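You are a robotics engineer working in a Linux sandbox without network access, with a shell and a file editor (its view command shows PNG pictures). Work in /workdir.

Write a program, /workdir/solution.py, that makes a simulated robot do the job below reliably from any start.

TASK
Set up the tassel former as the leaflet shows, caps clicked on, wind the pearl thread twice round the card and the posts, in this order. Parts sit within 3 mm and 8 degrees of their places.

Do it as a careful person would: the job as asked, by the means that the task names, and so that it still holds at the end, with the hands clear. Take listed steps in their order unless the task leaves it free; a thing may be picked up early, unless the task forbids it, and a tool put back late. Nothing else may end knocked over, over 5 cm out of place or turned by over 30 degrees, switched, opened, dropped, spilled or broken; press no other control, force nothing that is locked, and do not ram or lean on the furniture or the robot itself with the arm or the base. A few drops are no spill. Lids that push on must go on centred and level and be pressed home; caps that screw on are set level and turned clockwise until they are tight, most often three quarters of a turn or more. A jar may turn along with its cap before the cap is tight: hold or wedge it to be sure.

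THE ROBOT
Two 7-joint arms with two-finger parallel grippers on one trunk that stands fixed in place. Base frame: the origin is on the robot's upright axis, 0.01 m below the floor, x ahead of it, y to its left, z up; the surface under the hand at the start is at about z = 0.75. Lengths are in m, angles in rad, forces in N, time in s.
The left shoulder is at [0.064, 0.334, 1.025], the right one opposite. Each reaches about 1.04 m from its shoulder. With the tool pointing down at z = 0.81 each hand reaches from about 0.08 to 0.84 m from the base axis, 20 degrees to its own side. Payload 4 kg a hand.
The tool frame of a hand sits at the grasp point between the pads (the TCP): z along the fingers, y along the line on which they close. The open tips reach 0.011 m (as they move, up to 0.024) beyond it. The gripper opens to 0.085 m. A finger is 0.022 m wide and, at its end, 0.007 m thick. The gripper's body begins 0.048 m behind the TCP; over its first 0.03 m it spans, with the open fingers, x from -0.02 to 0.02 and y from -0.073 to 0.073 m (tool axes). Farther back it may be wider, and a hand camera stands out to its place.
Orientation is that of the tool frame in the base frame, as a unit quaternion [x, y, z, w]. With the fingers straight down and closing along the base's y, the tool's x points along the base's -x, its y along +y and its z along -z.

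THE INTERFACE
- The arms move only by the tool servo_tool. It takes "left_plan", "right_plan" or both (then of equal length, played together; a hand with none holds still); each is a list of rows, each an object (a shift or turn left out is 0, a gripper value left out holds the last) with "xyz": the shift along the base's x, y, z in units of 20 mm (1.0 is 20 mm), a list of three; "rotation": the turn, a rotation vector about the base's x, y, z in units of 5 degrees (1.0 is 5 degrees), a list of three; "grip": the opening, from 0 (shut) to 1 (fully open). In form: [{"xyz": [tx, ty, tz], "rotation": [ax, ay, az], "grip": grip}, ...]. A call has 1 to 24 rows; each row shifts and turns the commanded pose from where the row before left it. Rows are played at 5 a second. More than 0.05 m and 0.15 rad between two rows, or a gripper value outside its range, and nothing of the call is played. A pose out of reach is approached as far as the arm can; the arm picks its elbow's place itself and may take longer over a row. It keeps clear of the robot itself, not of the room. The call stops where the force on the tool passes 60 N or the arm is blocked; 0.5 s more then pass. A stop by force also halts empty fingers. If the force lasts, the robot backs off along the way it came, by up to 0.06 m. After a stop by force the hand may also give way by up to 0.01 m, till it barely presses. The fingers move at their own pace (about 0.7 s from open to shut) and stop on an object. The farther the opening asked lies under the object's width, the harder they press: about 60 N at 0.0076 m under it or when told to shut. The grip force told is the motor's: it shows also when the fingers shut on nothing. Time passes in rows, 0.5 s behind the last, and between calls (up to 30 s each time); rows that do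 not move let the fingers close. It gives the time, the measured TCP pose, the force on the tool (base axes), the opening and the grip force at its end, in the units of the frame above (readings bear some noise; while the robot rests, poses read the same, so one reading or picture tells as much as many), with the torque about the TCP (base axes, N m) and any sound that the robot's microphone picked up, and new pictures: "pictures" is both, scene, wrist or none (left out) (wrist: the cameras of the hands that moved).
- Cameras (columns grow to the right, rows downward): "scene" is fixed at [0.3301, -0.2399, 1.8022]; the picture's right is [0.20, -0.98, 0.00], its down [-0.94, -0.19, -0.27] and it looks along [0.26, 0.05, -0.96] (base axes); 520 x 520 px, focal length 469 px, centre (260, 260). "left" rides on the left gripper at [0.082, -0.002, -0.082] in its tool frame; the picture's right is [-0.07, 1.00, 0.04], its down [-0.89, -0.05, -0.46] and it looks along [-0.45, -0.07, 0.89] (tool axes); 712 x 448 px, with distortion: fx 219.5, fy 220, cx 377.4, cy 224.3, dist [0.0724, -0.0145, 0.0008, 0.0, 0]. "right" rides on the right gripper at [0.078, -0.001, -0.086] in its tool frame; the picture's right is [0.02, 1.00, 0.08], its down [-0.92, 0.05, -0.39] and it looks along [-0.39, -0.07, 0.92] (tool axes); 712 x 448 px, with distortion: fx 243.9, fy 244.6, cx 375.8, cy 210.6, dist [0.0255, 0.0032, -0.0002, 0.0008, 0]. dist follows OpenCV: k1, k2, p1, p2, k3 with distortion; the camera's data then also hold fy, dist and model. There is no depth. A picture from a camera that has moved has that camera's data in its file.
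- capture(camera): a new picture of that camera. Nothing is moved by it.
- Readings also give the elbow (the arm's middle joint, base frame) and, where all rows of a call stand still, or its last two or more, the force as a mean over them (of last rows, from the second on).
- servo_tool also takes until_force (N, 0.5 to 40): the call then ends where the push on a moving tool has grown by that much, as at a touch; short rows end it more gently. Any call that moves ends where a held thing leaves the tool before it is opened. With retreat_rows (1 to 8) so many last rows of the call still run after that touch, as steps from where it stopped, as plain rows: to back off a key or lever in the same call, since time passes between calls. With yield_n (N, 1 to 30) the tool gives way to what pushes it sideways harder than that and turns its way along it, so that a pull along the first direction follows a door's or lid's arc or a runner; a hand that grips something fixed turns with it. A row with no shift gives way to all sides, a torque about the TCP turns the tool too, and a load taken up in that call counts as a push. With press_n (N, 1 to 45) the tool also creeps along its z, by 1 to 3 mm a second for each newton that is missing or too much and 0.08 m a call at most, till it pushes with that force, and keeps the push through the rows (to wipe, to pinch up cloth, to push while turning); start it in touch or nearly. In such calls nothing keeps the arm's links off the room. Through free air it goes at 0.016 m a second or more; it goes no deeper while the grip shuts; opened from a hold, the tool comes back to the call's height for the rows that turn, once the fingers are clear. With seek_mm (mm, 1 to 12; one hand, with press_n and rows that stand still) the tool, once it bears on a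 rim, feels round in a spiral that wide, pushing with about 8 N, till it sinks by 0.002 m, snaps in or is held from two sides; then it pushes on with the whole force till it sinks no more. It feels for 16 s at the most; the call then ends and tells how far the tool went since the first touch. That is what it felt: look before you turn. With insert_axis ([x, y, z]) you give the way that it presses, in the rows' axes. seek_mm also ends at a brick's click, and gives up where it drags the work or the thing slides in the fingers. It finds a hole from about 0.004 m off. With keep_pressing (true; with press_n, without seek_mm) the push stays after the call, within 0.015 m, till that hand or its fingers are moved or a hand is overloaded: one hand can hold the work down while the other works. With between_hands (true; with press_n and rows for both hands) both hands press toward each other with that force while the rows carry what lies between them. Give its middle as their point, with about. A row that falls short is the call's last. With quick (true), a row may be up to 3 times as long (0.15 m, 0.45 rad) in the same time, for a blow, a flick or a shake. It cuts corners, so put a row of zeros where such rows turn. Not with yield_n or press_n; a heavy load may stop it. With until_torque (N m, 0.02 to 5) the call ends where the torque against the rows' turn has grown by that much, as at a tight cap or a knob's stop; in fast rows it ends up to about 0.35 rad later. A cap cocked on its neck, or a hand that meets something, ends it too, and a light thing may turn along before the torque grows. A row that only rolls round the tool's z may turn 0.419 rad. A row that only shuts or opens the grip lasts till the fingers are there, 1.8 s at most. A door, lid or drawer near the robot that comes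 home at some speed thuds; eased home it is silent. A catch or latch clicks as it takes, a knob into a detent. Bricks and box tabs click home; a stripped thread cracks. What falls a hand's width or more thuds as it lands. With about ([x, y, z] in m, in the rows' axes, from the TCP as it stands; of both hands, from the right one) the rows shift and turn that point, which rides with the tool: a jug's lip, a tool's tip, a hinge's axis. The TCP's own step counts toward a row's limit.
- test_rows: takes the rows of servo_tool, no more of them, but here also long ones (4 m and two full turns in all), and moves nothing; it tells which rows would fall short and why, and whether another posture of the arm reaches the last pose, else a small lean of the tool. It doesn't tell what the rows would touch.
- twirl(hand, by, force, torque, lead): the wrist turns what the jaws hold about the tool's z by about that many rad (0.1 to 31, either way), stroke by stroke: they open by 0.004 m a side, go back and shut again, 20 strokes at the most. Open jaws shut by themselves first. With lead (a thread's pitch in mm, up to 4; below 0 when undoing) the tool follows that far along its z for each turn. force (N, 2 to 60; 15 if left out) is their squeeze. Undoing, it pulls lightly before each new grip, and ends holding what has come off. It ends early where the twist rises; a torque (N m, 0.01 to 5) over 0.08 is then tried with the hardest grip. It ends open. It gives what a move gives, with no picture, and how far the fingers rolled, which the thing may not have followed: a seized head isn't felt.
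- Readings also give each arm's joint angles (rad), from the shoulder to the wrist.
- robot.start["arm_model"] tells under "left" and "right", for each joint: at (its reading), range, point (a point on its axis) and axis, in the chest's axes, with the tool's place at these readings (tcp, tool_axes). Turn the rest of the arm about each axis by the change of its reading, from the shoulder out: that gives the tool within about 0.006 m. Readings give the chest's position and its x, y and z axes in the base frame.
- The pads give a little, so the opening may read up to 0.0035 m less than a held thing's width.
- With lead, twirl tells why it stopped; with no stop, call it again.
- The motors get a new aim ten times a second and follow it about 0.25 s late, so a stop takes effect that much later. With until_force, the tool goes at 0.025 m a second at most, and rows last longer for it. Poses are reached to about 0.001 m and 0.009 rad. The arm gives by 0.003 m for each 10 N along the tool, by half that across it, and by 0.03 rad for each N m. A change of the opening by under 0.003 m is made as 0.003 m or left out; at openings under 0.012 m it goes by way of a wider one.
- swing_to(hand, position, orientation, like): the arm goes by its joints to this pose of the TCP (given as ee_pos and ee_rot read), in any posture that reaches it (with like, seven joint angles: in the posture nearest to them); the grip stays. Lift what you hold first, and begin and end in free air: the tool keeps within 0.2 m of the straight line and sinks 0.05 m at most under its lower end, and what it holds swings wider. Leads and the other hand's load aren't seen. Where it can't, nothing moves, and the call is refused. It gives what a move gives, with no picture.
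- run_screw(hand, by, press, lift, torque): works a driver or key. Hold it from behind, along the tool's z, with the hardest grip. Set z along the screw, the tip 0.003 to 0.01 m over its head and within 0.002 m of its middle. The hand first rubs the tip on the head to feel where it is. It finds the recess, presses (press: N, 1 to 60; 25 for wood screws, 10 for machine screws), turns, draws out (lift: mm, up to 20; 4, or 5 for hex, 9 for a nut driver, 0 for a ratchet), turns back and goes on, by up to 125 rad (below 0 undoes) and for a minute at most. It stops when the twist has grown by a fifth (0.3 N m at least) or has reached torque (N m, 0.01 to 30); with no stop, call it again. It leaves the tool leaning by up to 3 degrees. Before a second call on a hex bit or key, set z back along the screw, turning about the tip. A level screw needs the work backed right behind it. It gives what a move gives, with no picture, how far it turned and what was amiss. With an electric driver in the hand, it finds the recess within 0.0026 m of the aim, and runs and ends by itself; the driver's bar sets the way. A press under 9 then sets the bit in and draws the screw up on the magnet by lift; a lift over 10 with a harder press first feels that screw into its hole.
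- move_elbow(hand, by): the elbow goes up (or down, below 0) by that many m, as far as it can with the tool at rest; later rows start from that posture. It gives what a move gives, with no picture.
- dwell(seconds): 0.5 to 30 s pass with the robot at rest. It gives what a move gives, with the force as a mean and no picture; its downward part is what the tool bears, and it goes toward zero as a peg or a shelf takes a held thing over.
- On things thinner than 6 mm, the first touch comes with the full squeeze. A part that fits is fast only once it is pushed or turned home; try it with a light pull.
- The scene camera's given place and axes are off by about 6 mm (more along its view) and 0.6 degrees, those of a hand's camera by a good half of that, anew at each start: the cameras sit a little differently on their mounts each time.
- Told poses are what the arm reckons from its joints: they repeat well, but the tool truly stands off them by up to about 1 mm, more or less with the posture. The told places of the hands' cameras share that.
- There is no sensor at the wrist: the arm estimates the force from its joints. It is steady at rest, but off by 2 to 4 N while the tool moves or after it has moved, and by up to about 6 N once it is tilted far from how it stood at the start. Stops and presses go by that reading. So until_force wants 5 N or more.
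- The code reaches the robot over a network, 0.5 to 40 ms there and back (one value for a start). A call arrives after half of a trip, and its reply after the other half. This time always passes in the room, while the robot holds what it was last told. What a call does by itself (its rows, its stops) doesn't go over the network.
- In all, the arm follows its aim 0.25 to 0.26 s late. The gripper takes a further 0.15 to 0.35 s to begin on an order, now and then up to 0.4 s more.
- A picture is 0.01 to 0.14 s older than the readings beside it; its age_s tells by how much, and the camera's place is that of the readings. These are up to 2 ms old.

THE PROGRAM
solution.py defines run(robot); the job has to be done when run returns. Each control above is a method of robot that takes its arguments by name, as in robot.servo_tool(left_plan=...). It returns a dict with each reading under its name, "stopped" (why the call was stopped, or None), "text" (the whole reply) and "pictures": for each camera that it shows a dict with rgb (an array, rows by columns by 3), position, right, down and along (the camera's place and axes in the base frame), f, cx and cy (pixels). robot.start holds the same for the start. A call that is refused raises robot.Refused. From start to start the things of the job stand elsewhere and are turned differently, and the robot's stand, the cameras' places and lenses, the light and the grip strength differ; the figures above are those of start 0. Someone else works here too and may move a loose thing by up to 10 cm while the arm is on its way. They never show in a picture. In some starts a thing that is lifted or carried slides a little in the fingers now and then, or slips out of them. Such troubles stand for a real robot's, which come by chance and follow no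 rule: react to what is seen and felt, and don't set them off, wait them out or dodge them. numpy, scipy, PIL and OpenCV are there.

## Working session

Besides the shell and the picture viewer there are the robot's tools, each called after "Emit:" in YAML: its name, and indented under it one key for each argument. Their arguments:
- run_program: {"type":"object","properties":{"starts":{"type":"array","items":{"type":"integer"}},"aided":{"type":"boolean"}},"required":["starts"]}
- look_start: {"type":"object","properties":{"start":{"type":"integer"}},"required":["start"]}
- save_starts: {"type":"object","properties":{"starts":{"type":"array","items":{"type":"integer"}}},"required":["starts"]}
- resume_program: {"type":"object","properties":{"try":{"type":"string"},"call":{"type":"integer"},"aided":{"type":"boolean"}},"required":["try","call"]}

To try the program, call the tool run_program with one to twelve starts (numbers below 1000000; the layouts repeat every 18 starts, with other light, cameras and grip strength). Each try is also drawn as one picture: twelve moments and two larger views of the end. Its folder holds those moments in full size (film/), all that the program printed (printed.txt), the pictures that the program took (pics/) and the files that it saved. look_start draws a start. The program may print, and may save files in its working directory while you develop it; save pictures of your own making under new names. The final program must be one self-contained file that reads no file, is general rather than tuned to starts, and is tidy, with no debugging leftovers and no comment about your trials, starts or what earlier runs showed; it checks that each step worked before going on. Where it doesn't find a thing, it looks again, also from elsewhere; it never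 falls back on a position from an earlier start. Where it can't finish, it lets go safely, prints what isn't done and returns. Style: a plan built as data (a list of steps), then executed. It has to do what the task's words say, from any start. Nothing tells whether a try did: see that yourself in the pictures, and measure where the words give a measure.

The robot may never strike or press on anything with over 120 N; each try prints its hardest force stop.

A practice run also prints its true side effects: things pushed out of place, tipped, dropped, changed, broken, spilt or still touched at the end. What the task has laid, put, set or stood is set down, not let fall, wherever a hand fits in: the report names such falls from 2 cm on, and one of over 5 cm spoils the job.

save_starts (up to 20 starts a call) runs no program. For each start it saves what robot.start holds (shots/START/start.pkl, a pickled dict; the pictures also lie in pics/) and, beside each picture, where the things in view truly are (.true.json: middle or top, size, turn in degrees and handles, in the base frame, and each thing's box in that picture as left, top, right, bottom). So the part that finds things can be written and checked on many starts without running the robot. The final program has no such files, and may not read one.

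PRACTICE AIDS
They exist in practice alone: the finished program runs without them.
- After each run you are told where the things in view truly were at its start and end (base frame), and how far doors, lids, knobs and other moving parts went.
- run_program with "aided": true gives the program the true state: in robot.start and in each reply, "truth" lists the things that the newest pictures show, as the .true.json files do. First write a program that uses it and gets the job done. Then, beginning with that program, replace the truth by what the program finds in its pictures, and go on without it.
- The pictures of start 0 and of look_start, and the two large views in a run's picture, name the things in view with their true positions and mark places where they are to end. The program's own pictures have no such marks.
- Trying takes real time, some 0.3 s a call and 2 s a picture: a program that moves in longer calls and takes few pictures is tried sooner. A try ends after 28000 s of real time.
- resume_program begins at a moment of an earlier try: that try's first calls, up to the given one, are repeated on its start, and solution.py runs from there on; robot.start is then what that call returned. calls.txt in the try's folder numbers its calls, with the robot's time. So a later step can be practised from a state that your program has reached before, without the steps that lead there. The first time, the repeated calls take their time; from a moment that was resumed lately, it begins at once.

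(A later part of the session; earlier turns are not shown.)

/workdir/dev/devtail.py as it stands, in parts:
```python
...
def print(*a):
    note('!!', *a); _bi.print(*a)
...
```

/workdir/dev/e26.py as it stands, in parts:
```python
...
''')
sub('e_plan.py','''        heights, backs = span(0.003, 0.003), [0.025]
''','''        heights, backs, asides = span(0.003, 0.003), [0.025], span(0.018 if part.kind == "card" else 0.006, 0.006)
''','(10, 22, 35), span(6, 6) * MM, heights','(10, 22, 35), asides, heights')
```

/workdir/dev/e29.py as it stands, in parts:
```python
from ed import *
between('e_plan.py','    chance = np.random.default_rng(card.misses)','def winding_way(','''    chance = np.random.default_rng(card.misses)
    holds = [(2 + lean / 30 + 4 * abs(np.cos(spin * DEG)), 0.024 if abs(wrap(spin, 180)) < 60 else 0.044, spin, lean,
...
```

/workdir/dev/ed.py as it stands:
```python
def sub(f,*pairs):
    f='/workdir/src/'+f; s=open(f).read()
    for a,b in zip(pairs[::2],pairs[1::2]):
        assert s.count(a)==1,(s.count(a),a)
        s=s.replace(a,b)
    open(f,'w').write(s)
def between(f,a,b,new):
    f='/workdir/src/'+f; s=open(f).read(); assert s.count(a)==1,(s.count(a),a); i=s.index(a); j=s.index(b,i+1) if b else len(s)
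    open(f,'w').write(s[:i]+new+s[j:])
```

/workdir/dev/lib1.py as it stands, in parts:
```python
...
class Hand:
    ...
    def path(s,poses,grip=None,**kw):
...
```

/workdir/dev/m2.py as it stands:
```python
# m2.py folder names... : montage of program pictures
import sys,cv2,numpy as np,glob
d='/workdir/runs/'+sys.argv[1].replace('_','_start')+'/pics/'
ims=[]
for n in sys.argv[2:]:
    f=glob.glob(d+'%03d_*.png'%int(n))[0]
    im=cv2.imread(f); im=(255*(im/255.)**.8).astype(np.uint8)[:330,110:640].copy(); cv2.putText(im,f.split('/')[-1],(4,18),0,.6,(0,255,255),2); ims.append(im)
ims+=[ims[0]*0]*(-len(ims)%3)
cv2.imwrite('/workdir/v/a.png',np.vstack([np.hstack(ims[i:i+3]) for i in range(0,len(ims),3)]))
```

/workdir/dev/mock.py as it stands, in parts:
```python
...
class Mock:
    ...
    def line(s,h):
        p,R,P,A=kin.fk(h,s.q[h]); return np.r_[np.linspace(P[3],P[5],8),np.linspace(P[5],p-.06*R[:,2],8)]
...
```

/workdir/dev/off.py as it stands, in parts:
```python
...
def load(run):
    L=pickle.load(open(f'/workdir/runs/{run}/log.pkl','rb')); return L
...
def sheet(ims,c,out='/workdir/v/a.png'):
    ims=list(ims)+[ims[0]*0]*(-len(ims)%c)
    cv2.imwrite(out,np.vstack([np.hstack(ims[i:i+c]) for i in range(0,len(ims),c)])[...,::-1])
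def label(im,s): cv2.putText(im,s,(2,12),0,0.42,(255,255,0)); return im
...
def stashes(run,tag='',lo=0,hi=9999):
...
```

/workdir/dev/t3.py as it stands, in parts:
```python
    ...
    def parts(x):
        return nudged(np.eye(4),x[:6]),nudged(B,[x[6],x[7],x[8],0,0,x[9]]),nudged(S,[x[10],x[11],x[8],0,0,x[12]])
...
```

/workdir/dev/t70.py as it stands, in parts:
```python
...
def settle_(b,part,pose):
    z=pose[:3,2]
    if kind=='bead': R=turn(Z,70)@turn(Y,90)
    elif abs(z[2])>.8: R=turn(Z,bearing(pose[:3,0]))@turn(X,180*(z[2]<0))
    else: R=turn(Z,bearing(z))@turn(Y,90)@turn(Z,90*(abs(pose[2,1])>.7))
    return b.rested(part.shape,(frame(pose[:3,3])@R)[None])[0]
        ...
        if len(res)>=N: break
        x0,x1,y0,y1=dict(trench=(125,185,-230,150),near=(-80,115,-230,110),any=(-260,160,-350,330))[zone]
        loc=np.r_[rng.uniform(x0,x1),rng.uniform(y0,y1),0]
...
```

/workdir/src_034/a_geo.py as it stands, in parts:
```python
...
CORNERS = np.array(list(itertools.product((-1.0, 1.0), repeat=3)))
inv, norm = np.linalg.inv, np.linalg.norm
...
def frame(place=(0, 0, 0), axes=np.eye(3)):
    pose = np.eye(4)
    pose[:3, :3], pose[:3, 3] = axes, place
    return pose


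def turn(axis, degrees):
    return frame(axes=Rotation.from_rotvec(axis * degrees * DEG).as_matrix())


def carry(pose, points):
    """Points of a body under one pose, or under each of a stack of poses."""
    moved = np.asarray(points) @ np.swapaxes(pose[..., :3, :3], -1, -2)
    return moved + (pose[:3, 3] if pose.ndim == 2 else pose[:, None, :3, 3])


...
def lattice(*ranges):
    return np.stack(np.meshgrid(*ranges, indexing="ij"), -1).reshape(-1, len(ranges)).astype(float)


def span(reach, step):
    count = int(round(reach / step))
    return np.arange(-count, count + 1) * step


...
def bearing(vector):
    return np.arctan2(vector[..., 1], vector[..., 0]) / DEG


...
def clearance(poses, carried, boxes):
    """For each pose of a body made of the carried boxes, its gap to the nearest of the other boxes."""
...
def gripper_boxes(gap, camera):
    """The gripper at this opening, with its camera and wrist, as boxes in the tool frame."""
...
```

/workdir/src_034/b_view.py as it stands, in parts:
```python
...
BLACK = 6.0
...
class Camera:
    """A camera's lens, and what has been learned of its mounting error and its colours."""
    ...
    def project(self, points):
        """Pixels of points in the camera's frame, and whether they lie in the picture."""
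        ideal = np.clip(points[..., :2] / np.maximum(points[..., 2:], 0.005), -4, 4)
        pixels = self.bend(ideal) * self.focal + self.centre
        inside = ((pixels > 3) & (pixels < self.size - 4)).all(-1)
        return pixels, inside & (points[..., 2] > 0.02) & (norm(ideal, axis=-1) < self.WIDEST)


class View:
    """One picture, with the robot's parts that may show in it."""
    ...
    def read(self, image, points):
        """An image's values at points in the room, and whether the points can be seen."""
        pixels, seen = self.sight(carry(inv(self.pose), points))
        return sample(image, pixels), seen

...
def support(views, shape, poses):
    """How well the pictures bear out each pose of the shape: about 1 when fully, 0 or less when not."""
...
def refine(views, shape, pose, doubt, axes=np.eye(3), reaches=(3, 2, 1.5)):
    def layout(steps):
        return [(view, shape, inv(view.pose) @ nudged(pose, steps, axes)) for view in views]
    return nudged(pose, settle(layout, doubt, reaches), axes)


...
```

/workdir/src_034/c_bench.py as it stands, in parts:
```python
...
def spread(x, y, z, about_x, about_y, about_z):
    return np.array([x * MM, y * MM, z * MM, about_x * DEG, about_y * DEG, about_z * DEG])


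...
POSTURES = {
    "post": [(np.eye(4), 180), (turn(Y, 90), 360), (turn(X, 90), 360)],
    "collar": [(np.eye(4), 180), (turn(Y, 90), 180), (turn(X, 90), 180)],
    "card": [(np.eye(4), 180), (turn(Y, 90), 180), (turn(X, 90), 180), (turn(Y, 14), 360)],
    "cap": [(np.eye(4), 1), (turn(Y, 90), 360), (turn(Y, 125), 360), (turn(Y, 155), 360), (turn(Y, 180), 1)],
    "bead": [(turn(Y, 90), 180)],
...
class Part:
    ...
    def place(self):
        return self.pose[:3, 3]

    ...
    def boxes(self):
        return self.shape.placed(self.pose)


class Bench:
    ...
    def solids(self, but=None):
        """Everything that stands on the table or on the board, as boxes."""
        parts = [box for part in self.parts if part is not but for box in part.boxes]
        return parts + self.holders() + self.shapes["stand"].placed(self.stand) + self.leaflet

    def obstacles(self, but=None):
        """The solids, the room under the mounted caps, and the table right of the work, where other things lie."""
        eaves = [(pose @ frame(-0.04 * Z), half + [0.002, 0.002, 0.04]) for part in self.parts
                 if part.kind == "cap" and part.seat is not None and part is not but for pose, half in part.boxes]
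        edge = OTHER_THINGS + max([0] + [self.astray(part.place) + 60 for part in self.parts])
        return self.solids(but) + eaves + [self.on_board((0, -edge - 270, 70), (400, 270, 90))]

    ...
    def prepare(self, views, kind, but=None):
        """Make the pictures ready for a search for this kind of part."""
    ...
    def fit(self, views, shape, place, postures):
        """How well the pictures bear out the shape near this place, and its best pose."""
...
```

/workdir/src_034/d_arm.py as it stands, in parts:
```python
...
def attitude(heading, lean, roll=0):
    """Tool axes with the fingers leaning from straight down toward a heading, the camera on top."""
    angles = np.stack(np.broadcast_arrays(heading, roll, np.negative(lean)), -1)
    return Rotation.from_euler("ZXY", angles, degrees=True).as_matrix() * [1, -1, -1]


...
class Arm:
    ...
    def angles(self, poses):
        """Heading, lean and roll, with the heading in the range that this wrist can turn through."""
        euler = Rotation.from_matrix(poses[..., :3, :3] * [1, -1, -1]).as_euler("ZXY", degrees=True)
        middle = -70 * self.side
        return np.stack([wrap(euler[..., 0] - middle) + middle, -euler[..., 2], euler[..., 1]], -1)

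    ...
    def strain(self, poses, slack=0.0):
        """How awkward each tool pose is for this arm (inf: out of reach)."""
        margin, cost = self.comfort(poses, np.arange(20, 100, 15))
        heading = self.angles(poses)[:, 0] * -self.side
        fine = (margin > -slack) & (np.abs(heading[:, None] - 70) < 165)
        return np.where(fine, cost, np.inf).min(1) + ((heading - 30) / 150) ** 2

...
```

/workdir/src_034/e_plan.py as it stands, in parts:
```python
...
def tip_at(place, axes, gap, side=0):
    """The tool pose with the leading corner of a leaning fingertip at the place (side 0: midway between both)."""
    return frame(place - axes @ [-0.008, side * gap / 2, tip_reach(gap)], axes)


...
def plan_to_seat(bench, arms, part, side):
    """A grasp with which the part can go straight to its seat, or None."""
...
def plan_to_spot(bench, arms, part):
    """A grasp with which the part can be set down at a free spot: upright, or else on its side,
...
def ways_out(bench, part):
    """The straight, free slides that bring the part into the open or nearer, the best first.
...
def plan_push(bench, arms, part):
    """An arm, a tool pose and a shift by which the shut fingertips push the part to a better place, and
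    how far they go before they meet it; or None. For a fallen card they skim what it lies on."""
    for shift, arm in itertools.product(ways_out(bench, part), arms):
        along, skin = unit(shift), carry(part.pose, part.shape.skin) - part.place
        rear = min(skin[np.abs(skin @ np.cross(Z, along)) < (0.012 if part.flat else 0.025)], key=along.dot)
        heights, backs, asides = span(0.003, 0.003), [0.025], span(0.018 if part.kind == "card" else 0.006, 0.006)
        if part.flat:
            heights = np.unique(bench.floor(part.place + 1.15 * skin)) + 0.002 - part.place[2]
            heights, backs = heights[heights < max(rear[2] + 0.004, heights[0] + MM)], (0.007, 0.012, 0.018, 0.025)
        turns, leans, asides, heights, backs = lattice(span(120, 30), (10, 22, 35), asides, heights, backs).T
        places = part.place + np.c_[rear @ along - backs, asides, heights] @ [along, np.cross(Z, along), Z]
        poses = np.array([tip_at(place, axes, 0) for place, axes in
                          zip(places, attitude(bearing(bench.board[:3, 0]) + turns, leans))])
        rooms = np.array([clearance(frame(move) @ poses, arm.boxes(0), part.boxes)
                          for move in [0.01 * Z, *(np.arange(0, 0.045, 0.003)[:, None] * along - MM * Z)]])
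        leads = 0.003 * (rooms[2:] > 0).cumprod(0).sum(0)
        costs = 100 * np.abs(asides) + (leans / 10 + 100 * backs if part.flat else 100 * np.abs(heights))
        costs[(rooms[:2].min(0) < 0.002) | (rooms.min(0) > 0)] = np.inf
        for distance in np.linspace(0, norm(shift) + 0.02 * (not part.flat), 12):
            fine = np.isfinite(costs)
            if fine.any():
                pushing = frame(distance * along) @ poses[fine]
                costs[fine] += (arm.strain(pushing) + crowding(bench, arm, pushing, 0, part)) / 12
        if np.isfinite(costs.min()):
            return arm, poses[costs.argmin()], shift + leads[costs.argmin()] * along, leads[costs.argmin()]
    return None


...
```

Emit:
run_program:
  starts: [0]
  aided: true

```text
start 0: the program ran to its end; ended at 68 s after 32 calls; force stops 0; side effects: none; picture: runs/038_start0/film.png
truly, at the start (base frame, m): grooved post middle [0.647, -0.35, 0.815], turned 81.0 degrees; post collar middle [0.522, -0.25, 0.764], turned 148.0 degrees; grooved post middle [0.676, -0.425, 0.815], turned 94.0 degrees; post collar middle [0.496, -0.068, 0.764], turned -169.0 degrees; laminate former card middle [0.606, -0.401, 0.796], turned -86.0 degrees; red post cap middle [0.508, -0.388, 0.767], turned 145.0 degrees; red post cap middle [0.648, -0.517, 0.758], turned 19.0 degrees; pearl thread middle [0.758, 0.2, 0.753]; card top [0.619, -0.221, 0.831], turned 92.0 degrees; winding stand middle [0.62, -0.249, 0.776], turned -88.0 degrees; maroon winding board middle [0.598, -0.245, 0.763], turned -86.0 degrees; yellow thumb nut middle [0.728, -0.395, 1.406], turned 87.0 degrees
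truly, at the end (base frame, m): grooved post middle [0.647, -0.35, 0.815], turned 81.0 degrees; post collar middle [0.522, -0.25, 0.764], turned 148.0 degrees; grooved post middle [0.676, -0.425, 0.815], turned 94.0 degrees; post collar middle [0.496, -0.068, 0.764], turned -169.0 degrees; laminate former card middle [0.606, -0.401, 0.796], turned -86.0 degrees; red post cap middle [0.508, -0.388, 0.767], turned 145.0 degrees; red post cap middle [0.648, -0.517, 0.758], turned 19.0 degrees; pearl thread middle [0.758, 0.2, 0.753]; card top [0.619, -0.221, 0.831], turned 92.0 degrees; winding stand middle [0.62, -0.249, 0.776], turned -88.0 degrees; maroon winding board middle [0.598, -0.245, 0.763], turned -86.0 degrees; teal end bead middle [0.759, 0.327, 0.759], turned 110.0 degrees; pink kurti middle [0.605, -0.777, 0.781], its own corners (two of the hem, then the upper outer ends) [[0.605, -0.697, 0.751], [0.609, -0.77, 0.751], [0.504, -0.82, 0.751], [0.685, -0.726, 0.751]], the middle of its top edge [0.578, -0.859, 0.755], 20% lying open; former leaflet middle [0.853, -0.283, 0.882], turned -93.0 degrees
The former is set up and the thread is wound twice round it.
```

```bash
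cd /workdir/dev; cat > t86.py <<'E'
from off import *
V=pickle.load(open('/workdir/runs/038_start0/meas.pkl','rb')); ims=[]
extra=eval(sys.argv[1]) if len(sys.argv)>1 else []
for name,rgb,pose,cv,T,gap,eye in V:
    c=Camera.__new__(Camera); vars(c).update(cv)
    im=(255*(np.clip(rgb-BLACK,0,255)/255.)**.45).astype(np.uint8); N=400
    p=carry(inv(pose)@T,[0,0,-0.09]); r=0.11*c.focal[0]/p[2]; k=N/2/r; o=c.project(p)[0]-r
    im=cv2.warpAffine(im,np.array([[k,0,-o[0]*k],[0,k,-o[1]*k]]),(N,N),flags=cv2.INTER_CUBIC)
    for col,bs in (((0,255,255),gripper_boxes(gap,eye)[11:]),((255,0,0),[(frame(a),np.array(b)) for a,b in extra])):
      for L,h in bs:
        px=(c.project(carry(inv(pose)@T@L,CORNERS*h))[0]-o)*k
        for i in range(8):
            for j in (1,2,4):
                if not i&j: cv2.line(im,tuple((px[i]*16).astype(int)),tuple((px[i|j]*16).astype(int)),col,1,cv2.LINE_AA,4)
    ims.append(label(im,name+' cam'))
sheet([ims[i] for i in (0,2,3,4,5,7,8,9)],4)
E
python3 t86.py "[((-0.045,0,-0.095),(0.011,0.014,0.02))]"
```

```text
(no output)
```

View /workdir/v/a.png

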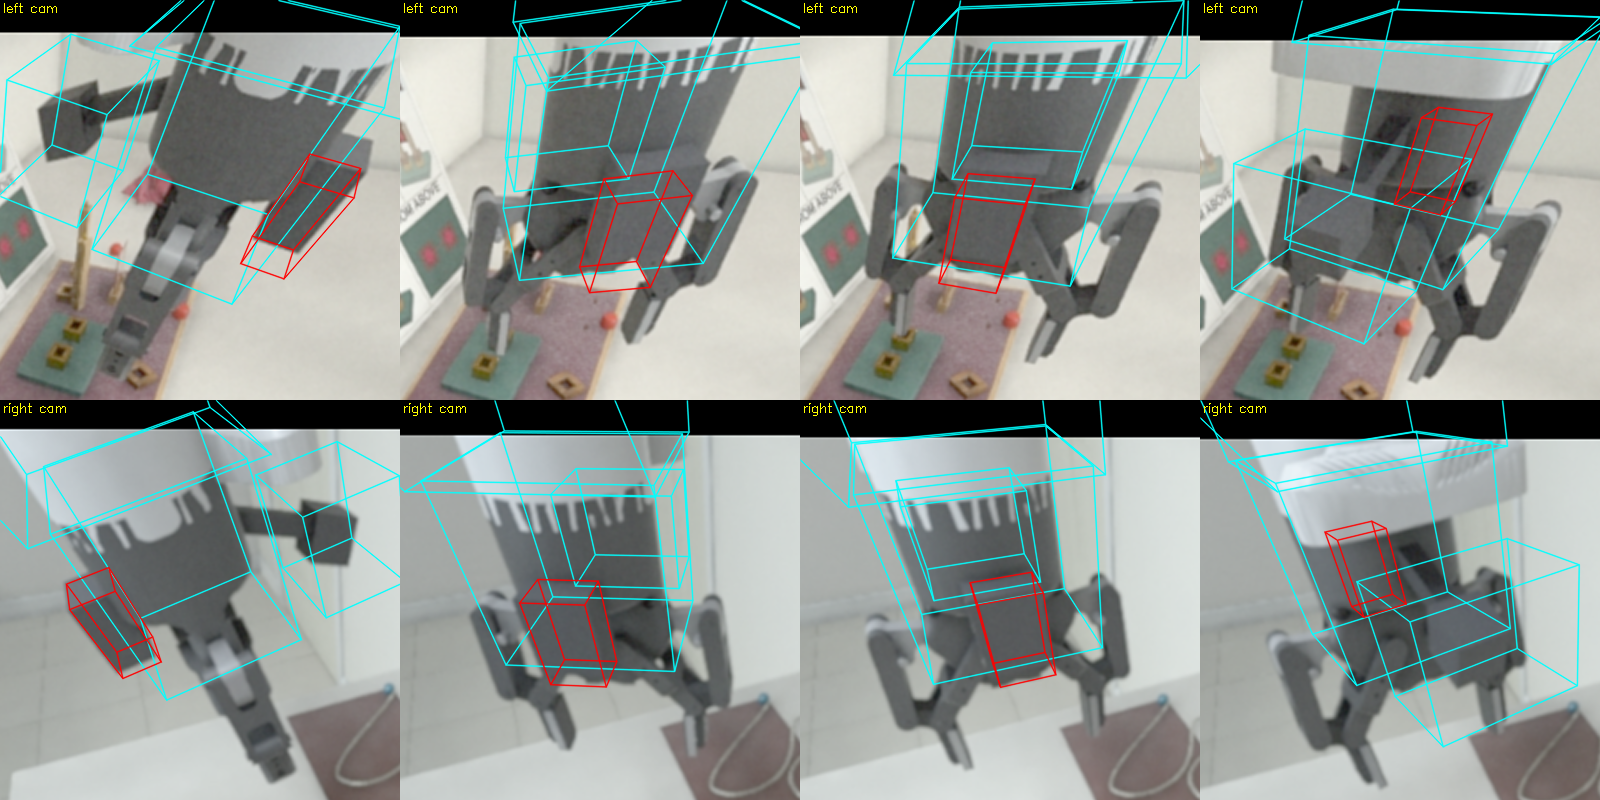

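```bash
cd /workdir/dev; cat ed.py; cat > t87.py <<'E'
from off import *
s,job,V,part=list(stashes('035_3006','plan cap'))[-1]; b=job.bench
for tilt in (0,10,20,180):
    part.pose=frame([0.596,-0.224,0.783])@turn(Y,tilt)
    g=plan_to_seat(b,job.arms,part,1); h=plan_to_spot(b,job.arms,part)
    print(tilt,g and (g.cost,g.arm.angles(g.pick)),h and h.cost,len(ways_out(b,part)),plan_push(b,job.arms,part) is not None)
E
python3 t87.py; python3 m2.py 034_3006 280 282 284 286 288 290 292 295 299
```

```text
def sub(f,*pairs):
    f='/workdir/src/'+f; s=open(f).read()
    for a,b in zip(pairs[::2],pairs[1::2]):
        assert s.count(a)==1,(s.count(a),a)
        s=s.replace(a,b)
    open(f,'w').write(s)
def between(f,a,b,new):
    f='/workdir/src/'+f; s=open(f).read(); assert s.count(a)==1,(s.count(a),a); i=s.index(a); j=s.index(b,i+1) if b else len(s)
    open(f,'w').write(s[:i]+new+s[j:])
0 None None 15 False
10 None None 14 False
20 None None 14 False
180 None None 15 False
```

View /workdir/v/a.png

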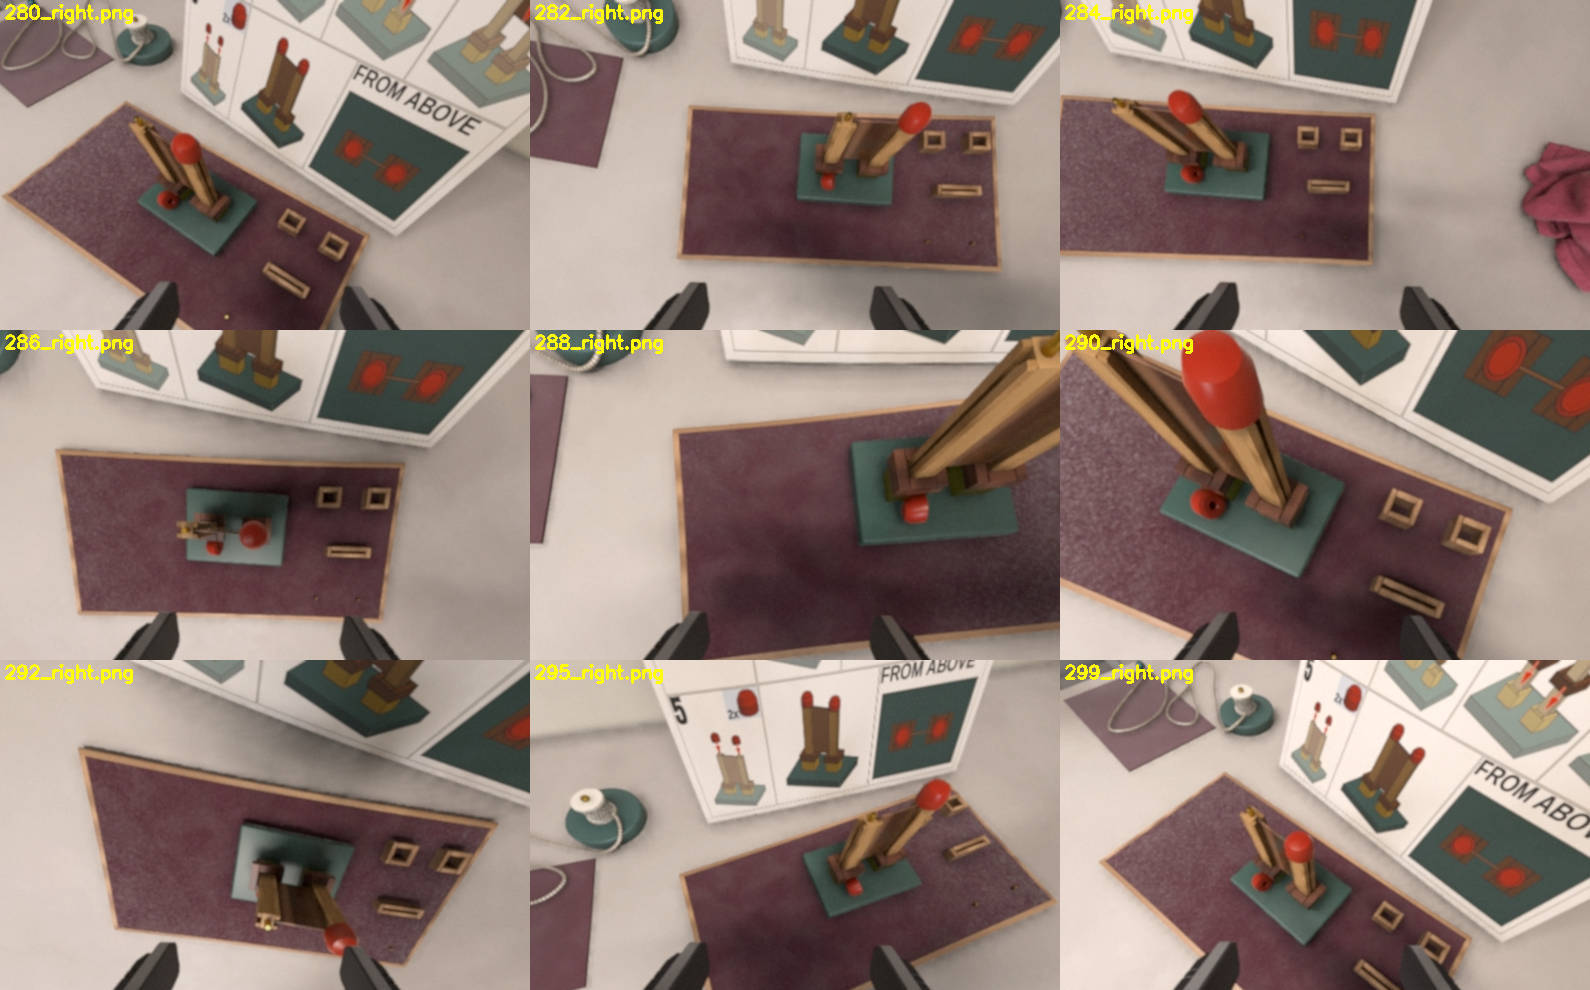

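```bash
cd /workdir/runs; for r in 014 015 016 017 018 019 020 024 034 035; do echo -n "$r n=$(ls -d ${r}_* | wc -l) : "; grep -L TEST ${r}_*/printed.txt | xargs grep -h "slipped" | sed 's/.*: the //; s/ slipped.*//' | sort | uniq -c | tr '\n' ' '; echo " fails: $(grep -l 'Not done' ${r}_*/printed.txt | tr '\n' ' ')"; done; cd ../dev; python3 t86.py "[((-0.046,0,-0.098),(0.012,0.018,0.021)),((0.085,0,-0.098),(0.019,0.016,0.019)),((0.058,0,-0.155),(0.02,0.047,0.016))]"
```

```text
014 n=10 :       1 cap       1 collar  fails: 014_start27/printed.txt 014_start36/printed.txt 
015 n=8 :       2 cap       2 card  fails: 015_start27/printed.txt 015_start36/printed.txt 
016 n=12 :       1 cap  fails: 016_start105/printed.txt 016_start110/printed.txt 
017 n=9 :  fails: 017_start28/printed.txt 
018 n=12 :       2 collar  fails: 018_start50/printed.txt 
019 n=12 :  fails: 
020 n=12 :       1 bead       2 cap       1 collar  fails: 020_start1007/printed.txt 020_start1008/printed.txt 
024 n=12 :       3 cap       2 card       1 collar       2 post  fails: 
034 n=12 :       2 cap       1 collar       3 post  fails: 034_start3004/printed.txt 034_start3006/printed.txt 
035 n=2 :  fails: 
```

View /workdir/v/a.png

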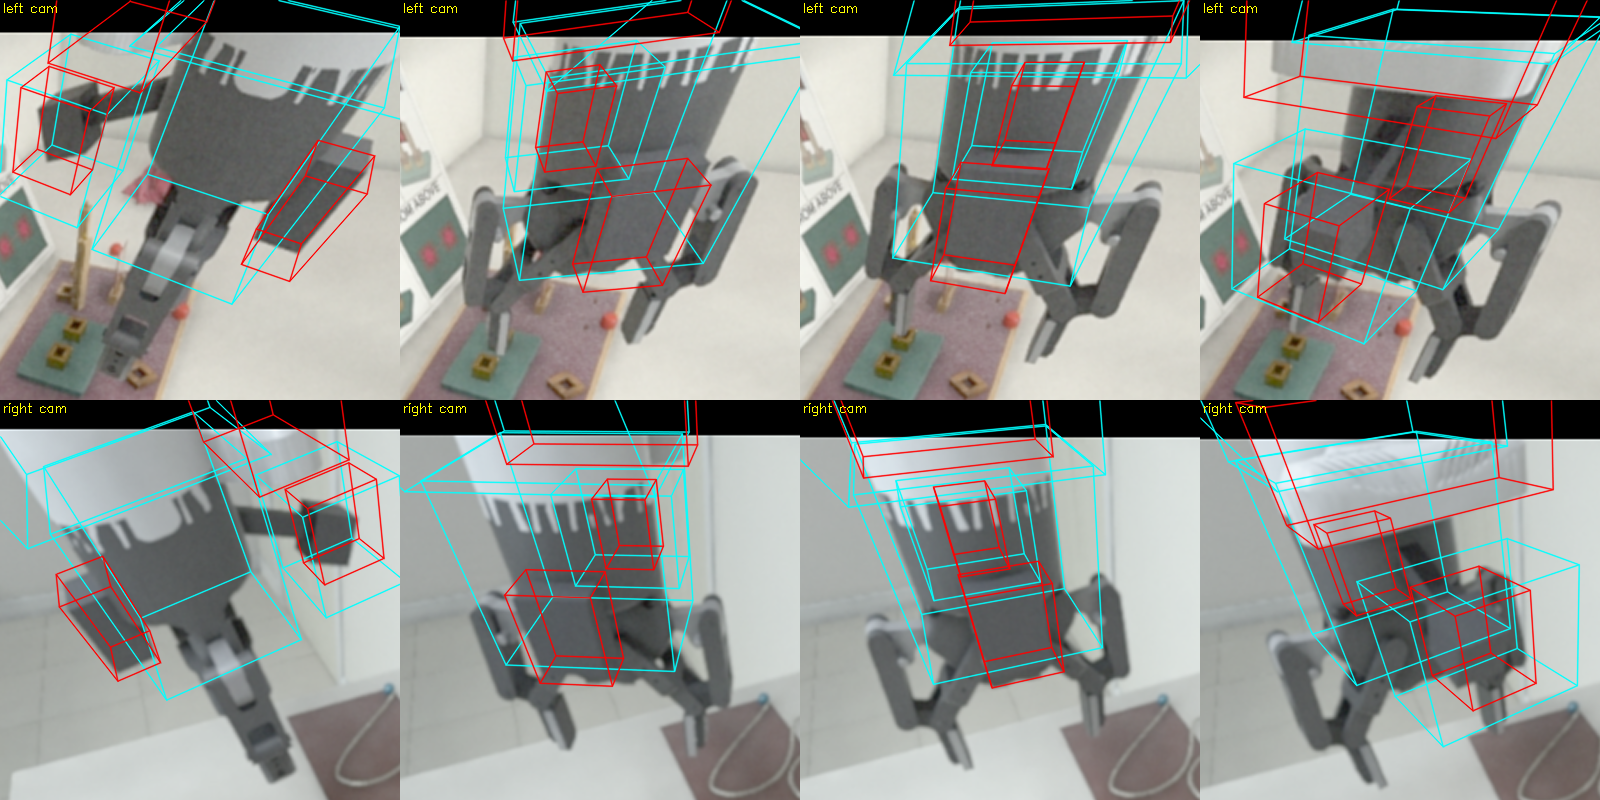

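```bash
cd /workdir/dev; cat > e30.py <<'E'
from ed import *
between('a_geo.py','    boxes.append((frame([0, 0, -0.063])',None,'''    body = [((0, 0, -0.063), (0.02, 0.02, 0.015)), ((0, 0, -0.112), (0.038, 0.045, 0.039)),
            ((-0.046, 0, -0.098), (0.012, 0.018, 0.021))]
    wrist = [((0, 0, -0.24), (0.047, 0.047, 0.09)), ((0.058, 0, -0.157), (0.02, 0.047, 0.016))]
    bracket = [(camera + [0.004, 0, -0.014], (0.022, 0.021, 0.022)), ((0.052, 0, -0.11), (0.014, 0.01, 0.012))]
    return boxes + [(frame(middle), np.array(half)) for middle, half in body + wrist + bracket]
''')
E
python3 e30.py; python3 t87.py; cat >> t87.py <<'E'
part.pose=frame([0.596,-0.224,0.783]); arm=job.right
for lean in (20,30,40,50,60):
    T=tip_at(part.place,attitude(0,lean),0.03)
    obs=b.obstacles(part)
    c=np.array([[clearance(T[None],[x],[o])[0] for o in obs] for x in arm.boxes(0.03)])
    print(lean,c.min(1)*1000,arm.strain(T[None]))
E
python3 t87.py | tail -5
```

```text
0 None None 15 False
10 None None 14 False
20 None None 14 False
180 None None 15 False
20 [-4.7  -3.46 13.06  6.07 23.58 -0.05  1.01  7.36 10.84 10.48 15.25  3.56 72.58 74.58 65.58 10.9  33.21] [0.06]
30 [-4.68 -1.83 16.98 13.58 28.5  -0.05  1.01 15.16 12.64 19.77 25.28 22.19 86.55 84.88 75.88 19.1  33.48] [0.08]
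40 [-4.61  0.94 21.77 22.17 38.85 -0.05  2.63 22.76 21.52 28.88 38.29 40.57 92.42 97.88 88.88 20.78 45.88] [0.32]
50 [ -4.32   3.91  26.91  30.6   39.98  -0.05   5.68  28.1   30.35  37.54  50.56  58.14  90.72 100.   100.    36.07  61.17] [0.79]
60 [ -1.61   6.98  23.44  27.37  35.93  -0.05   8.82  23.44  28.33  37.24  57.79  74.36  86.84 100.   100.    53.19  82.01] [1.87]
```

```bash
cd /workdir/dev; python3 - <<'E'
s=open('t70.py').read()
s=s.replace("dict(trench=","dict(stand=(-85,100,-110,130),holders=(-30,110,-230,-110),trench=")
s=s.replace("        first_=","""        if zone in('stand','holders'):
            sol=[x for x in b.solids(part) if (x[0][2,3]+x[1][2]>carry(part.pose,part.shape.skin)[:,2].min()+0.004)]
            if clearance(part.pose[None],part.shape.boxes,sol)[0]<-0.001 or part.place[2]>b.board[2,3]+0.03: continue
            d=turn(Z,rng.uniform(0,360))[:3,0]; P=np.array([frame(d*t)@part.pose for t in np.arange(0,0.03,0.001)]); c=clearance(P,part.shape.boxes,sol)
            if (c<0.0005).any(): part.pose=settle_(b,part,P[(c<0.0005).argmax()])
            elif rng.random()<.6: continue
            loc=carry(inv(b.stand if zone=='stand' else b.board),part.place)/b.k
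        first_=""")
open('t70.py','w').write(s)
E
(timeout 570 python3 t70.py cap 14 stand 035_3006 035_3004 > /tmp/a.txt 2>&1 &) ; timeout 570 python3 t70.py collar 14 stand 035_3006 035_3004; sleep 20; cat /tmp/a.txt
```

```text
035_3006 [ 0.62 -0.25] 27s P12@94-l4-r1 r11-r3-r2 
  BAD [([-19, 3, 240, 89], 'X', [3, 0, 31]), ([29, 27, 139, 89], 'X', [53, 21, 31])]
035_3004 [ 0.63 -0.14] 11s r9-r4-l2 P7@135-r4-r1 P14@-165-l2-l2 
  BAD []
collar stand plain/push/fail [22, 4, 2]
035_3006 [ 0.62 -0.25] 33s l8-r5-r1 r9-r5-r1 P16@79-r9-r4-r1 r13-r5-r1 l7-r4-r1 r10-r5-r1 r9-r4-r1 r9-r4-r1 l9-r5-r1 r8-r4-r1 
  BAD []
```

```bash
cd /workdir/dev; cat /tmp/a.txt | cut -c1-600; cat > mc.sh <<'E'
#!/bin/bash
# mc.sh tag kind N zone
python3 t70.py $2 $3 $4 035_3006 035_3004 021_132 > /tmp/mc_$1_$2_$4.txt 2>&1
E
chmod +x mc.sh; (./mc.sh a cap 30 stand; ./mc.sh a cap 15 holders; ./mc.sh a bead 20 stand) & (./mc.sh a collar 30 stand; ./mc.sh a post 20 stand; ./mc.sh a post 12 holders; ./mc.sh a collar 12 holders) ; wait; for f in /tmp/mc_a_*; do grep -E "BAD|plain" $f | cut -c1-700; done
```

```text
035_3006 [ 0.62 -0.25] 33s l8-r5-r1 r9-r5-r1 P16@79-r9-r4-r1 r13-r5-r1 l7-r4-r1 r10-r5-r1 r9-r4-r1 r9-r4-r1 l9-r5-r1 r8-r4-r1 
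  BAD []
  BAD [([57, 21, 86, 89], 'X', [82, 13, 8]), ([17, 7, 79, 89], 'X', [41, 1, 22]), ([-8, 53, 68, 89], 'X', [16, 48, 22]), ([22, -39, 113, 89], 'X', [44, -46, 22])]
  BAD [([-21, 49, 4, 89], 'X', [-8, 77, 22]), ([18, 10, 235, 89], 'X', [28, 35, 22]), ([16, -51, 122, 89], 'X', [22, -25, 22])]
  BAD [([58, -36, 71, 89], 'X', [81, -37, 8]), ([58, 20, 161, 89], 'X', [82, 20, 8]), ([41, 25, 288, 89], 'X', [65, 25, 22]), ([14, 7, 201, 89], 'X', [37, 7, 22]), ([47, 6, 194, 89], 'X', [71, 6, 22]), ([49, 20, 45, 89], 'X', [73, 19, 22])]
bead stand plain/push/fail [24, 23, 13]
  BAD []
  BAD []
  BAD []
cap holders plain/push/fail [33, 12, 0]
  BAD [([-26, 29, 206, 180], 'X', [-2, 25, 22])]
  BAD [([23, 7, 87, 0], 'X', [33, 32, 23]), ([25, 41, 93, 0], 'X', [37, 66, 23])]
  BAD [([32, -43, 321, 0], 'X', [55, -44, 23]), ([28, -10, 158, 180], 'X', [51, -11, 22]), ([25, 32, 174, 180], 'X', [49, 31, 22]), ([-23, 13, 296, 180], 'X', [0, 14, 22])]
cap stand plain/push/fail [67, 16, 7]
  BAD []
  BAD [([48, -170, 221, 0], 'X', [48, -170, 6]), ([43, -172, 218, 0], 'X', [43, -172, 6])]
  BAD []
collar holders plain/push/fail [27, 7, 2]
  BAD [([-19, 3, 240, 89], 'X', [3, 0, 31]), ([29, 27, 139, 89], 'X', [53, 21, 31])]
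  BAD [([-72, 26, 3, 0], 'X', [-60, 58, 6])]
  BAD [([40, -31, 194, 0], 'X', [63, -32, 20]), ([33, -13, 132, 89], 'X', [57, -14, 31]), ([28, -10, 158, 89], 'X', [52, -10, 31])]
collar stand plain/push/fail [69, 15, 6]
  BAD []
  BAD []
  BAD []
post holders plain/push/fail [34, 2, 0]
  BAD []
  BAD []
  BAD []
post stand plain/push/fail [56, 4, 0]
```

```bash
cd /workdir/dev; cat > e31.py <<'E'
from ed import *
sub('e_plan.py','''        heights, backs, asides = span(0.003, 0.003), [0.025], span(0.018 if part.kind == "card" else 0.006, 0.006)
''','''        heights, backs = span(0.003, 0.003), [0.025]
''','''lattice(span(120, 30), (10, 22, 35), asides, heights, backs).T''','''lattice(span(120, 30), (10, 22, 35, 50), span(0.018, 0.006),
                                                       heights, backs).T''')
E
python3 e31.py; python3 t87.py | head -4; (./mc.sh b cap 30 stand; ./mc.sh b bead 20 stand) & (./mc.sh b collar 30 stand; ./mc.sh b collar 12 holders) ; wait; for f in /tmp/mc_b_*; do grep -E "BAD|plain" $f | cut -c1-700; done
```

```text
0 None None 15 True
10 None None 14 True
20 None None 14 True
180 None None 15 True
Still running in the background as job /tmp/bash_jobs.1000/511019d0f21d (pid 17657).
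```

```bash
cat /tmp/bash_jobs.1000/511019d0f21d/stdout; cut -c1-500 /tmp/mc_b_cap_stand.txt
```

```text
0 None None 15 True
10 None None 14 True
20 None None 14 True
180 None None 15 True
  BAD [([17, 7, 79, 89], 'X', [41, 1, 22])]
  BAD [([18, 10, 235, 89], 'X', [28, 35, 22])]
  BAD [([41, 25, 288, 89], 'X', [65, 25, 22]), ([14, 7, 201, 89], 'X', [37, 7, 22]), ([49, 20, 45, 89], 'X', [73, 19, 22])]
bead stand plain/push/fail [24, 31, 5]
  BAD []
  BAD [([23, 7, 87, 0], 'X', [33, 32, 23])]
  BAD [([28, -10, 158, 180], 'X', [51, -11, 22])]
cap stand plain/push/fail [67, 21, 2]
  BAD []
  BAD [([48, -170, 221, 0], 'X', [48, -170, 6]), ([43, -172, 218, 0], 'X', [43, -172, 6])]
  BAD []
collar holders plain/push/fail [27, 7, 2]
  BAD [([-19, 3, 240, 89], 'X', [3, 0, 31])]
  BAD [([-72, 26, 3, 0], 'X', [-60, 58, 6])]
  BAD [([28, -10, 158, 89], 'X', [52, -10, 31])]
collar stand plain/push/fail [69, 18, 3]
035_3006 [ 0.62 -0.25] 79s l8-r5-r1 r9-r5-r1 P19@-146-r11-r4-r1 r13-r5-r1 l7-r4-r1 r10-r5-r1 r9-r4-r1 r9-r4-r1 l9-r5-r1 r8-r4-r1 r10-r4-r1 l9-r5-r1 r8-r4-r1 r10-r4-r1 l9-r5-r1 P8@94-l8-r5-r1 r10-r5-r1 l8-r5-r1 l9-r5-r1 P8@94-l9-r5-r1 
  BAD []
035_3004 [ 0.63 -0.14] 184s r11-r5-r1 P10@90-r5-r1 r9-r5-r1 l10-r5-r1 r11-r4-r1 r9-l4-r1 P6@-150-l5-r1 P10@-120-r6-r1 r9-r5-r1 l8-r5-r1 l7-r5-r1 l7-r4-r1 P5@135-l5-r1 l11-l4-r1 r8-r4-r1 P7@150-l4-r1 P13@180-r6-l4-r1 P6@135-l8-r5-r1 l9-r5-r1 P8@-150-r7-l4-r1 
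  BAD [([23, 7, 87, 0], 'X', [33, 32, 23])]
021_132 [ 0.69 -0.15] 164s l9-r5-r1 l9-r5-r1 l12-r4-r1 l8-r5-r1 r10-r5-r1 P5@134-r6-r1 P4@134-r5-r1 l11-r5-r1 r10-r4-r1 P21@-151-r1 P11@149-l8-r5-r1 r11-r5-r1 r7-r4-r1 P4@134-r4-r1 r9-r4-r1 l9-r4-r1 l9-r5-r1 r9-r5-r1 r8-r5-r1 P7@149-r5-r1 P8@104-l9-r5-r1 P11@104-l8-r5-r1 P14@164-r6-r4-r1 l8-r5-r1 
  BAD [([28, -10, 158, 180], 'X', [51, -11, 22])]
cap stand plain/push/fail [67, 21, 2]
```

```bash
cd /workdir/runs; grep -c "stand is not where" */printed.txt | grep -v ":0"; echo; for r in 016 017 018 019 020 024 034 035; do grep -L TEST ${r}_*/printed.txt | xargs grep -h ": " | grep -v -E "slipped|Not done"; done | sort | uniq -c | sort -rn | head -30; cat ../dev/slips.py
```

```text
017_start28/printed.txt:2
026_start23/printed.txt:1
028_start20/printed.txt:1
029_start28/printed.txt:2
034_start3004/printed.txt:3
036_start3004/printed.txt:2

     36 thread wound twice round: the former has come apart
      7 collar on the left post: the fingers did not get the collar properly
      6 cap clicked on the left post: the fingers cannot get at the cap
      6 cap clicked on the left post: no loose cap is to be seen
      5 thread wound twice round the finished former: the fingers cannot get at the bead
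      3 left post in its socket: the stand is not where it was
      3 collar on the left post: the collar is no longer under the hand
      2 cap clicked on the right post: the cap is no longer under the hand
      2 cap clicked on the left post: the cap is no longer under the hand
      1 thread wound twice round: the fingers did not get the bead properly
      1 left post in its socket: the fingers met something on their way to the post
      1 collar on the right post: the collar is no longer under the hand
import sys,pickle,glob,re,numpy as np
for d in sorted(glob.glob('/workdir/runs/%s_start*'%sys.argv[1])):
    R=pickle.load(open(d+'/rec.pkl','rb')); L=open(d+'/log.txt').read()
    for m in re.finditer(r'#(\d+) !! .*the (\w+) slipped',L):
        n=int(m[1]); name,kw,r=R[n]; h='left' if 'left_plan' in kw else 'right'
        g=max(i for i in range(n) if R[i][0]=='servo_tool' and 'xyz' not in R[i][1].get(h+'_plan',[{'xyz':0}])[0]); q=R[g][2]
        print(d[-11:],n,m[2],'calls since grip',n-g,'t %.1f'%(r['clock']-q['clock']),'shift',((np.array(r[h+'_ee_pos'])-q[h+'_ee_pos'])*1000).round(),'force',q[h+'_grasp_force'],R[n-1][2].get(h+'_grasp_force'),'gap',q[h+'_finger_gap'],r[h+'_finger_gap'],str(r['stopped'])[11:18])
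```

```bash
cd /workdir/dev; sed -n '/== collar on the left/,/== card/p' ../runs/035_start3004/log.txt | cut -c1-200; grep -E "offset|survey collar" ../runs/035_start3004/log.txt; python3 m2.py 034_3004 291 293 296 298 301 316 318 320 357
```

```text
#120 == collar on the left post
#125 inspect collar [0.90] <0.6 -0.5 -2.2 y-1 t2/0>
#125  plan True right 1.51 [108.4 40.0 2.2] 40.7 48.7 0
#130  over <-0.4 -0.6 -0.7 y0 t2/0> [0.73]
#132  gap 31.2 34.7
#133 !! collar on the left post: the fingers did not get the collar properly
#141  register <1.1 -1.1 -1.5 y-0 t0/0> [0.75 0.74]
#141  SEATED collar <3.8 54.2 -0.9 y1 t2/0> [-0.30 0.58 0.45] [-0.01]
#146 inspect collar [-0.59] <-58.0 -1.6 -1.1 y10 t0/0>
#146  search [0.80 0.61 0.13 0.10 0.04] <1.8 -0.8 -2.2 y0 t1/0>
#150 inspect collar [0.92] <1.4 -1.0 -2.5 y-0 t2/0>
#150  plan True left 2.9 [18.7 30.0 -0.22] 31.9 45.0 0
#152  over <1.6 -0.0 -0.8 y0 t2/0> [0.83]
#154  gap 30.8 31.0
#160 watch [-0.09 -0.16 0.27] [49.9 49.9 0.14] 0.84
#161  register <1.1 0.9 -1.7 y-0 t0/0> [0.46 0.56]
#161  held [-0.37 0.01 1.36] [-0.19 1.01 0.08] <1.2 1.1 -1.9 y0 t1/2> [0.76 0.37]
#164  register <1.2 0.9 -1.7 y-0 t0/0> [0.54 0.56]
#164  held [-0.10 0.12 -0.05] [-0.12 -0.35 -0.12] <1.6 0.6 -2.1 y-0 t0/1> [0.76 0.43]
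#167  lower [0 0] 6 left 0.32 entry 85.8 [0.24 -0.51] [0.80 -1.70 5.0]
#176  register <1.0 -0.8 -1.8 y-0 t0/0> [0.74 0.75]
#176  SEATED collar <0.7 -1.5 -1.7 y0 t0/0> [-0.33 -0.33 -0.07] [0.49]
#176 == card in the grooves
#23 survey collar [0.86 0.78 0.73 0.62 0.19] <0.4 -0.1 -1.2 y-0 t2/0>
#23 survey collar [0.78 0.62 0.19 0.16 0.14] <0.4 -0.2 -1.5 y0 t0/0>
#36 offset [1.91 1.91 -1.73]
```

View /workdir/v/a.png

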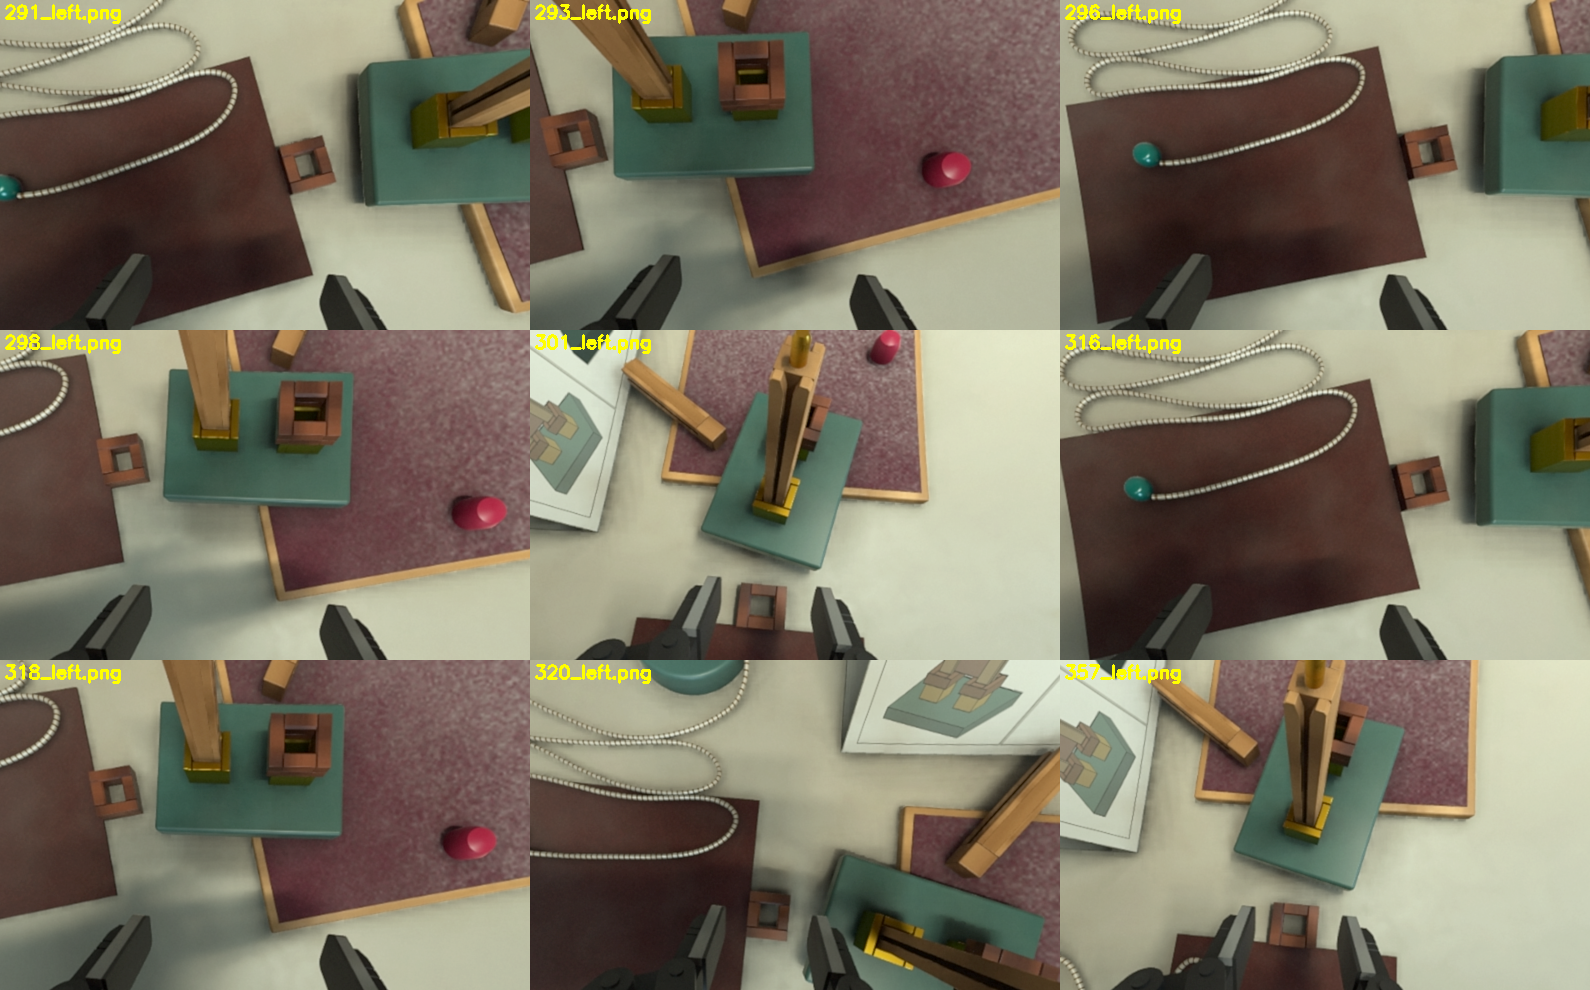

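```bash
cd /workdir/dev; cat > t88.py <<'E'
from off import *
import json
s,job,V,part=list(stashes('035_3004','inspect collar'))[-1]; b=job.bench
def view(n):
    f=glob.glob('/workdir/runs/034_start3004/pics/%03d_*.png'%n)[0]; d=json.load(open(f[:-4]+'.json')) if os.path.exists(f[:-4]+'.json') else json.load(open(f+'.json'))
    d['rgb']=cv2.imread(f)[...,::-1].copy(); d['position']=np.array(d['position'])+[.0019,.0019,-.0017]
    return View(job.left.camera,d)
b.parts.remove(part)
for ns in ((296,298),(316,318),(350,352),(371,374)):
    V=[view(n) for n in ns]; b.prepare(V,'collar')
    m,p=b.fit(V,part.shape,np.array([0.642,0.159,0.745]),POSTURES['collar'][:1])
    q=refine(V,part.shape,p@turn(Z,90),spread(1,1,.5,1,1,3))
    print(m,p[:3,3],bearing(p[:3,1]),support(V,part.shape,q[None]),q[:3,3])
E
python3 t88.py
```

```text
0.7679720305802809 [0.64 0.16 0.74] -179.96092468516372 [0.31] [0.64 0.16 0.74]
0.7950993918631405 [0.64 0.16 0.74] 179.89361313170923 [0.32] [0.64 0.16 0.74]
0.7775020978199547 [0.64 0.16 0.74] 179.72379863767586 [0.32] [0.64 0.16 0.74]
0.7865859317008796 [0.64 0.16 0.74] 179.94707091831987 [0.35] [0.64 0.16 0.74]
```

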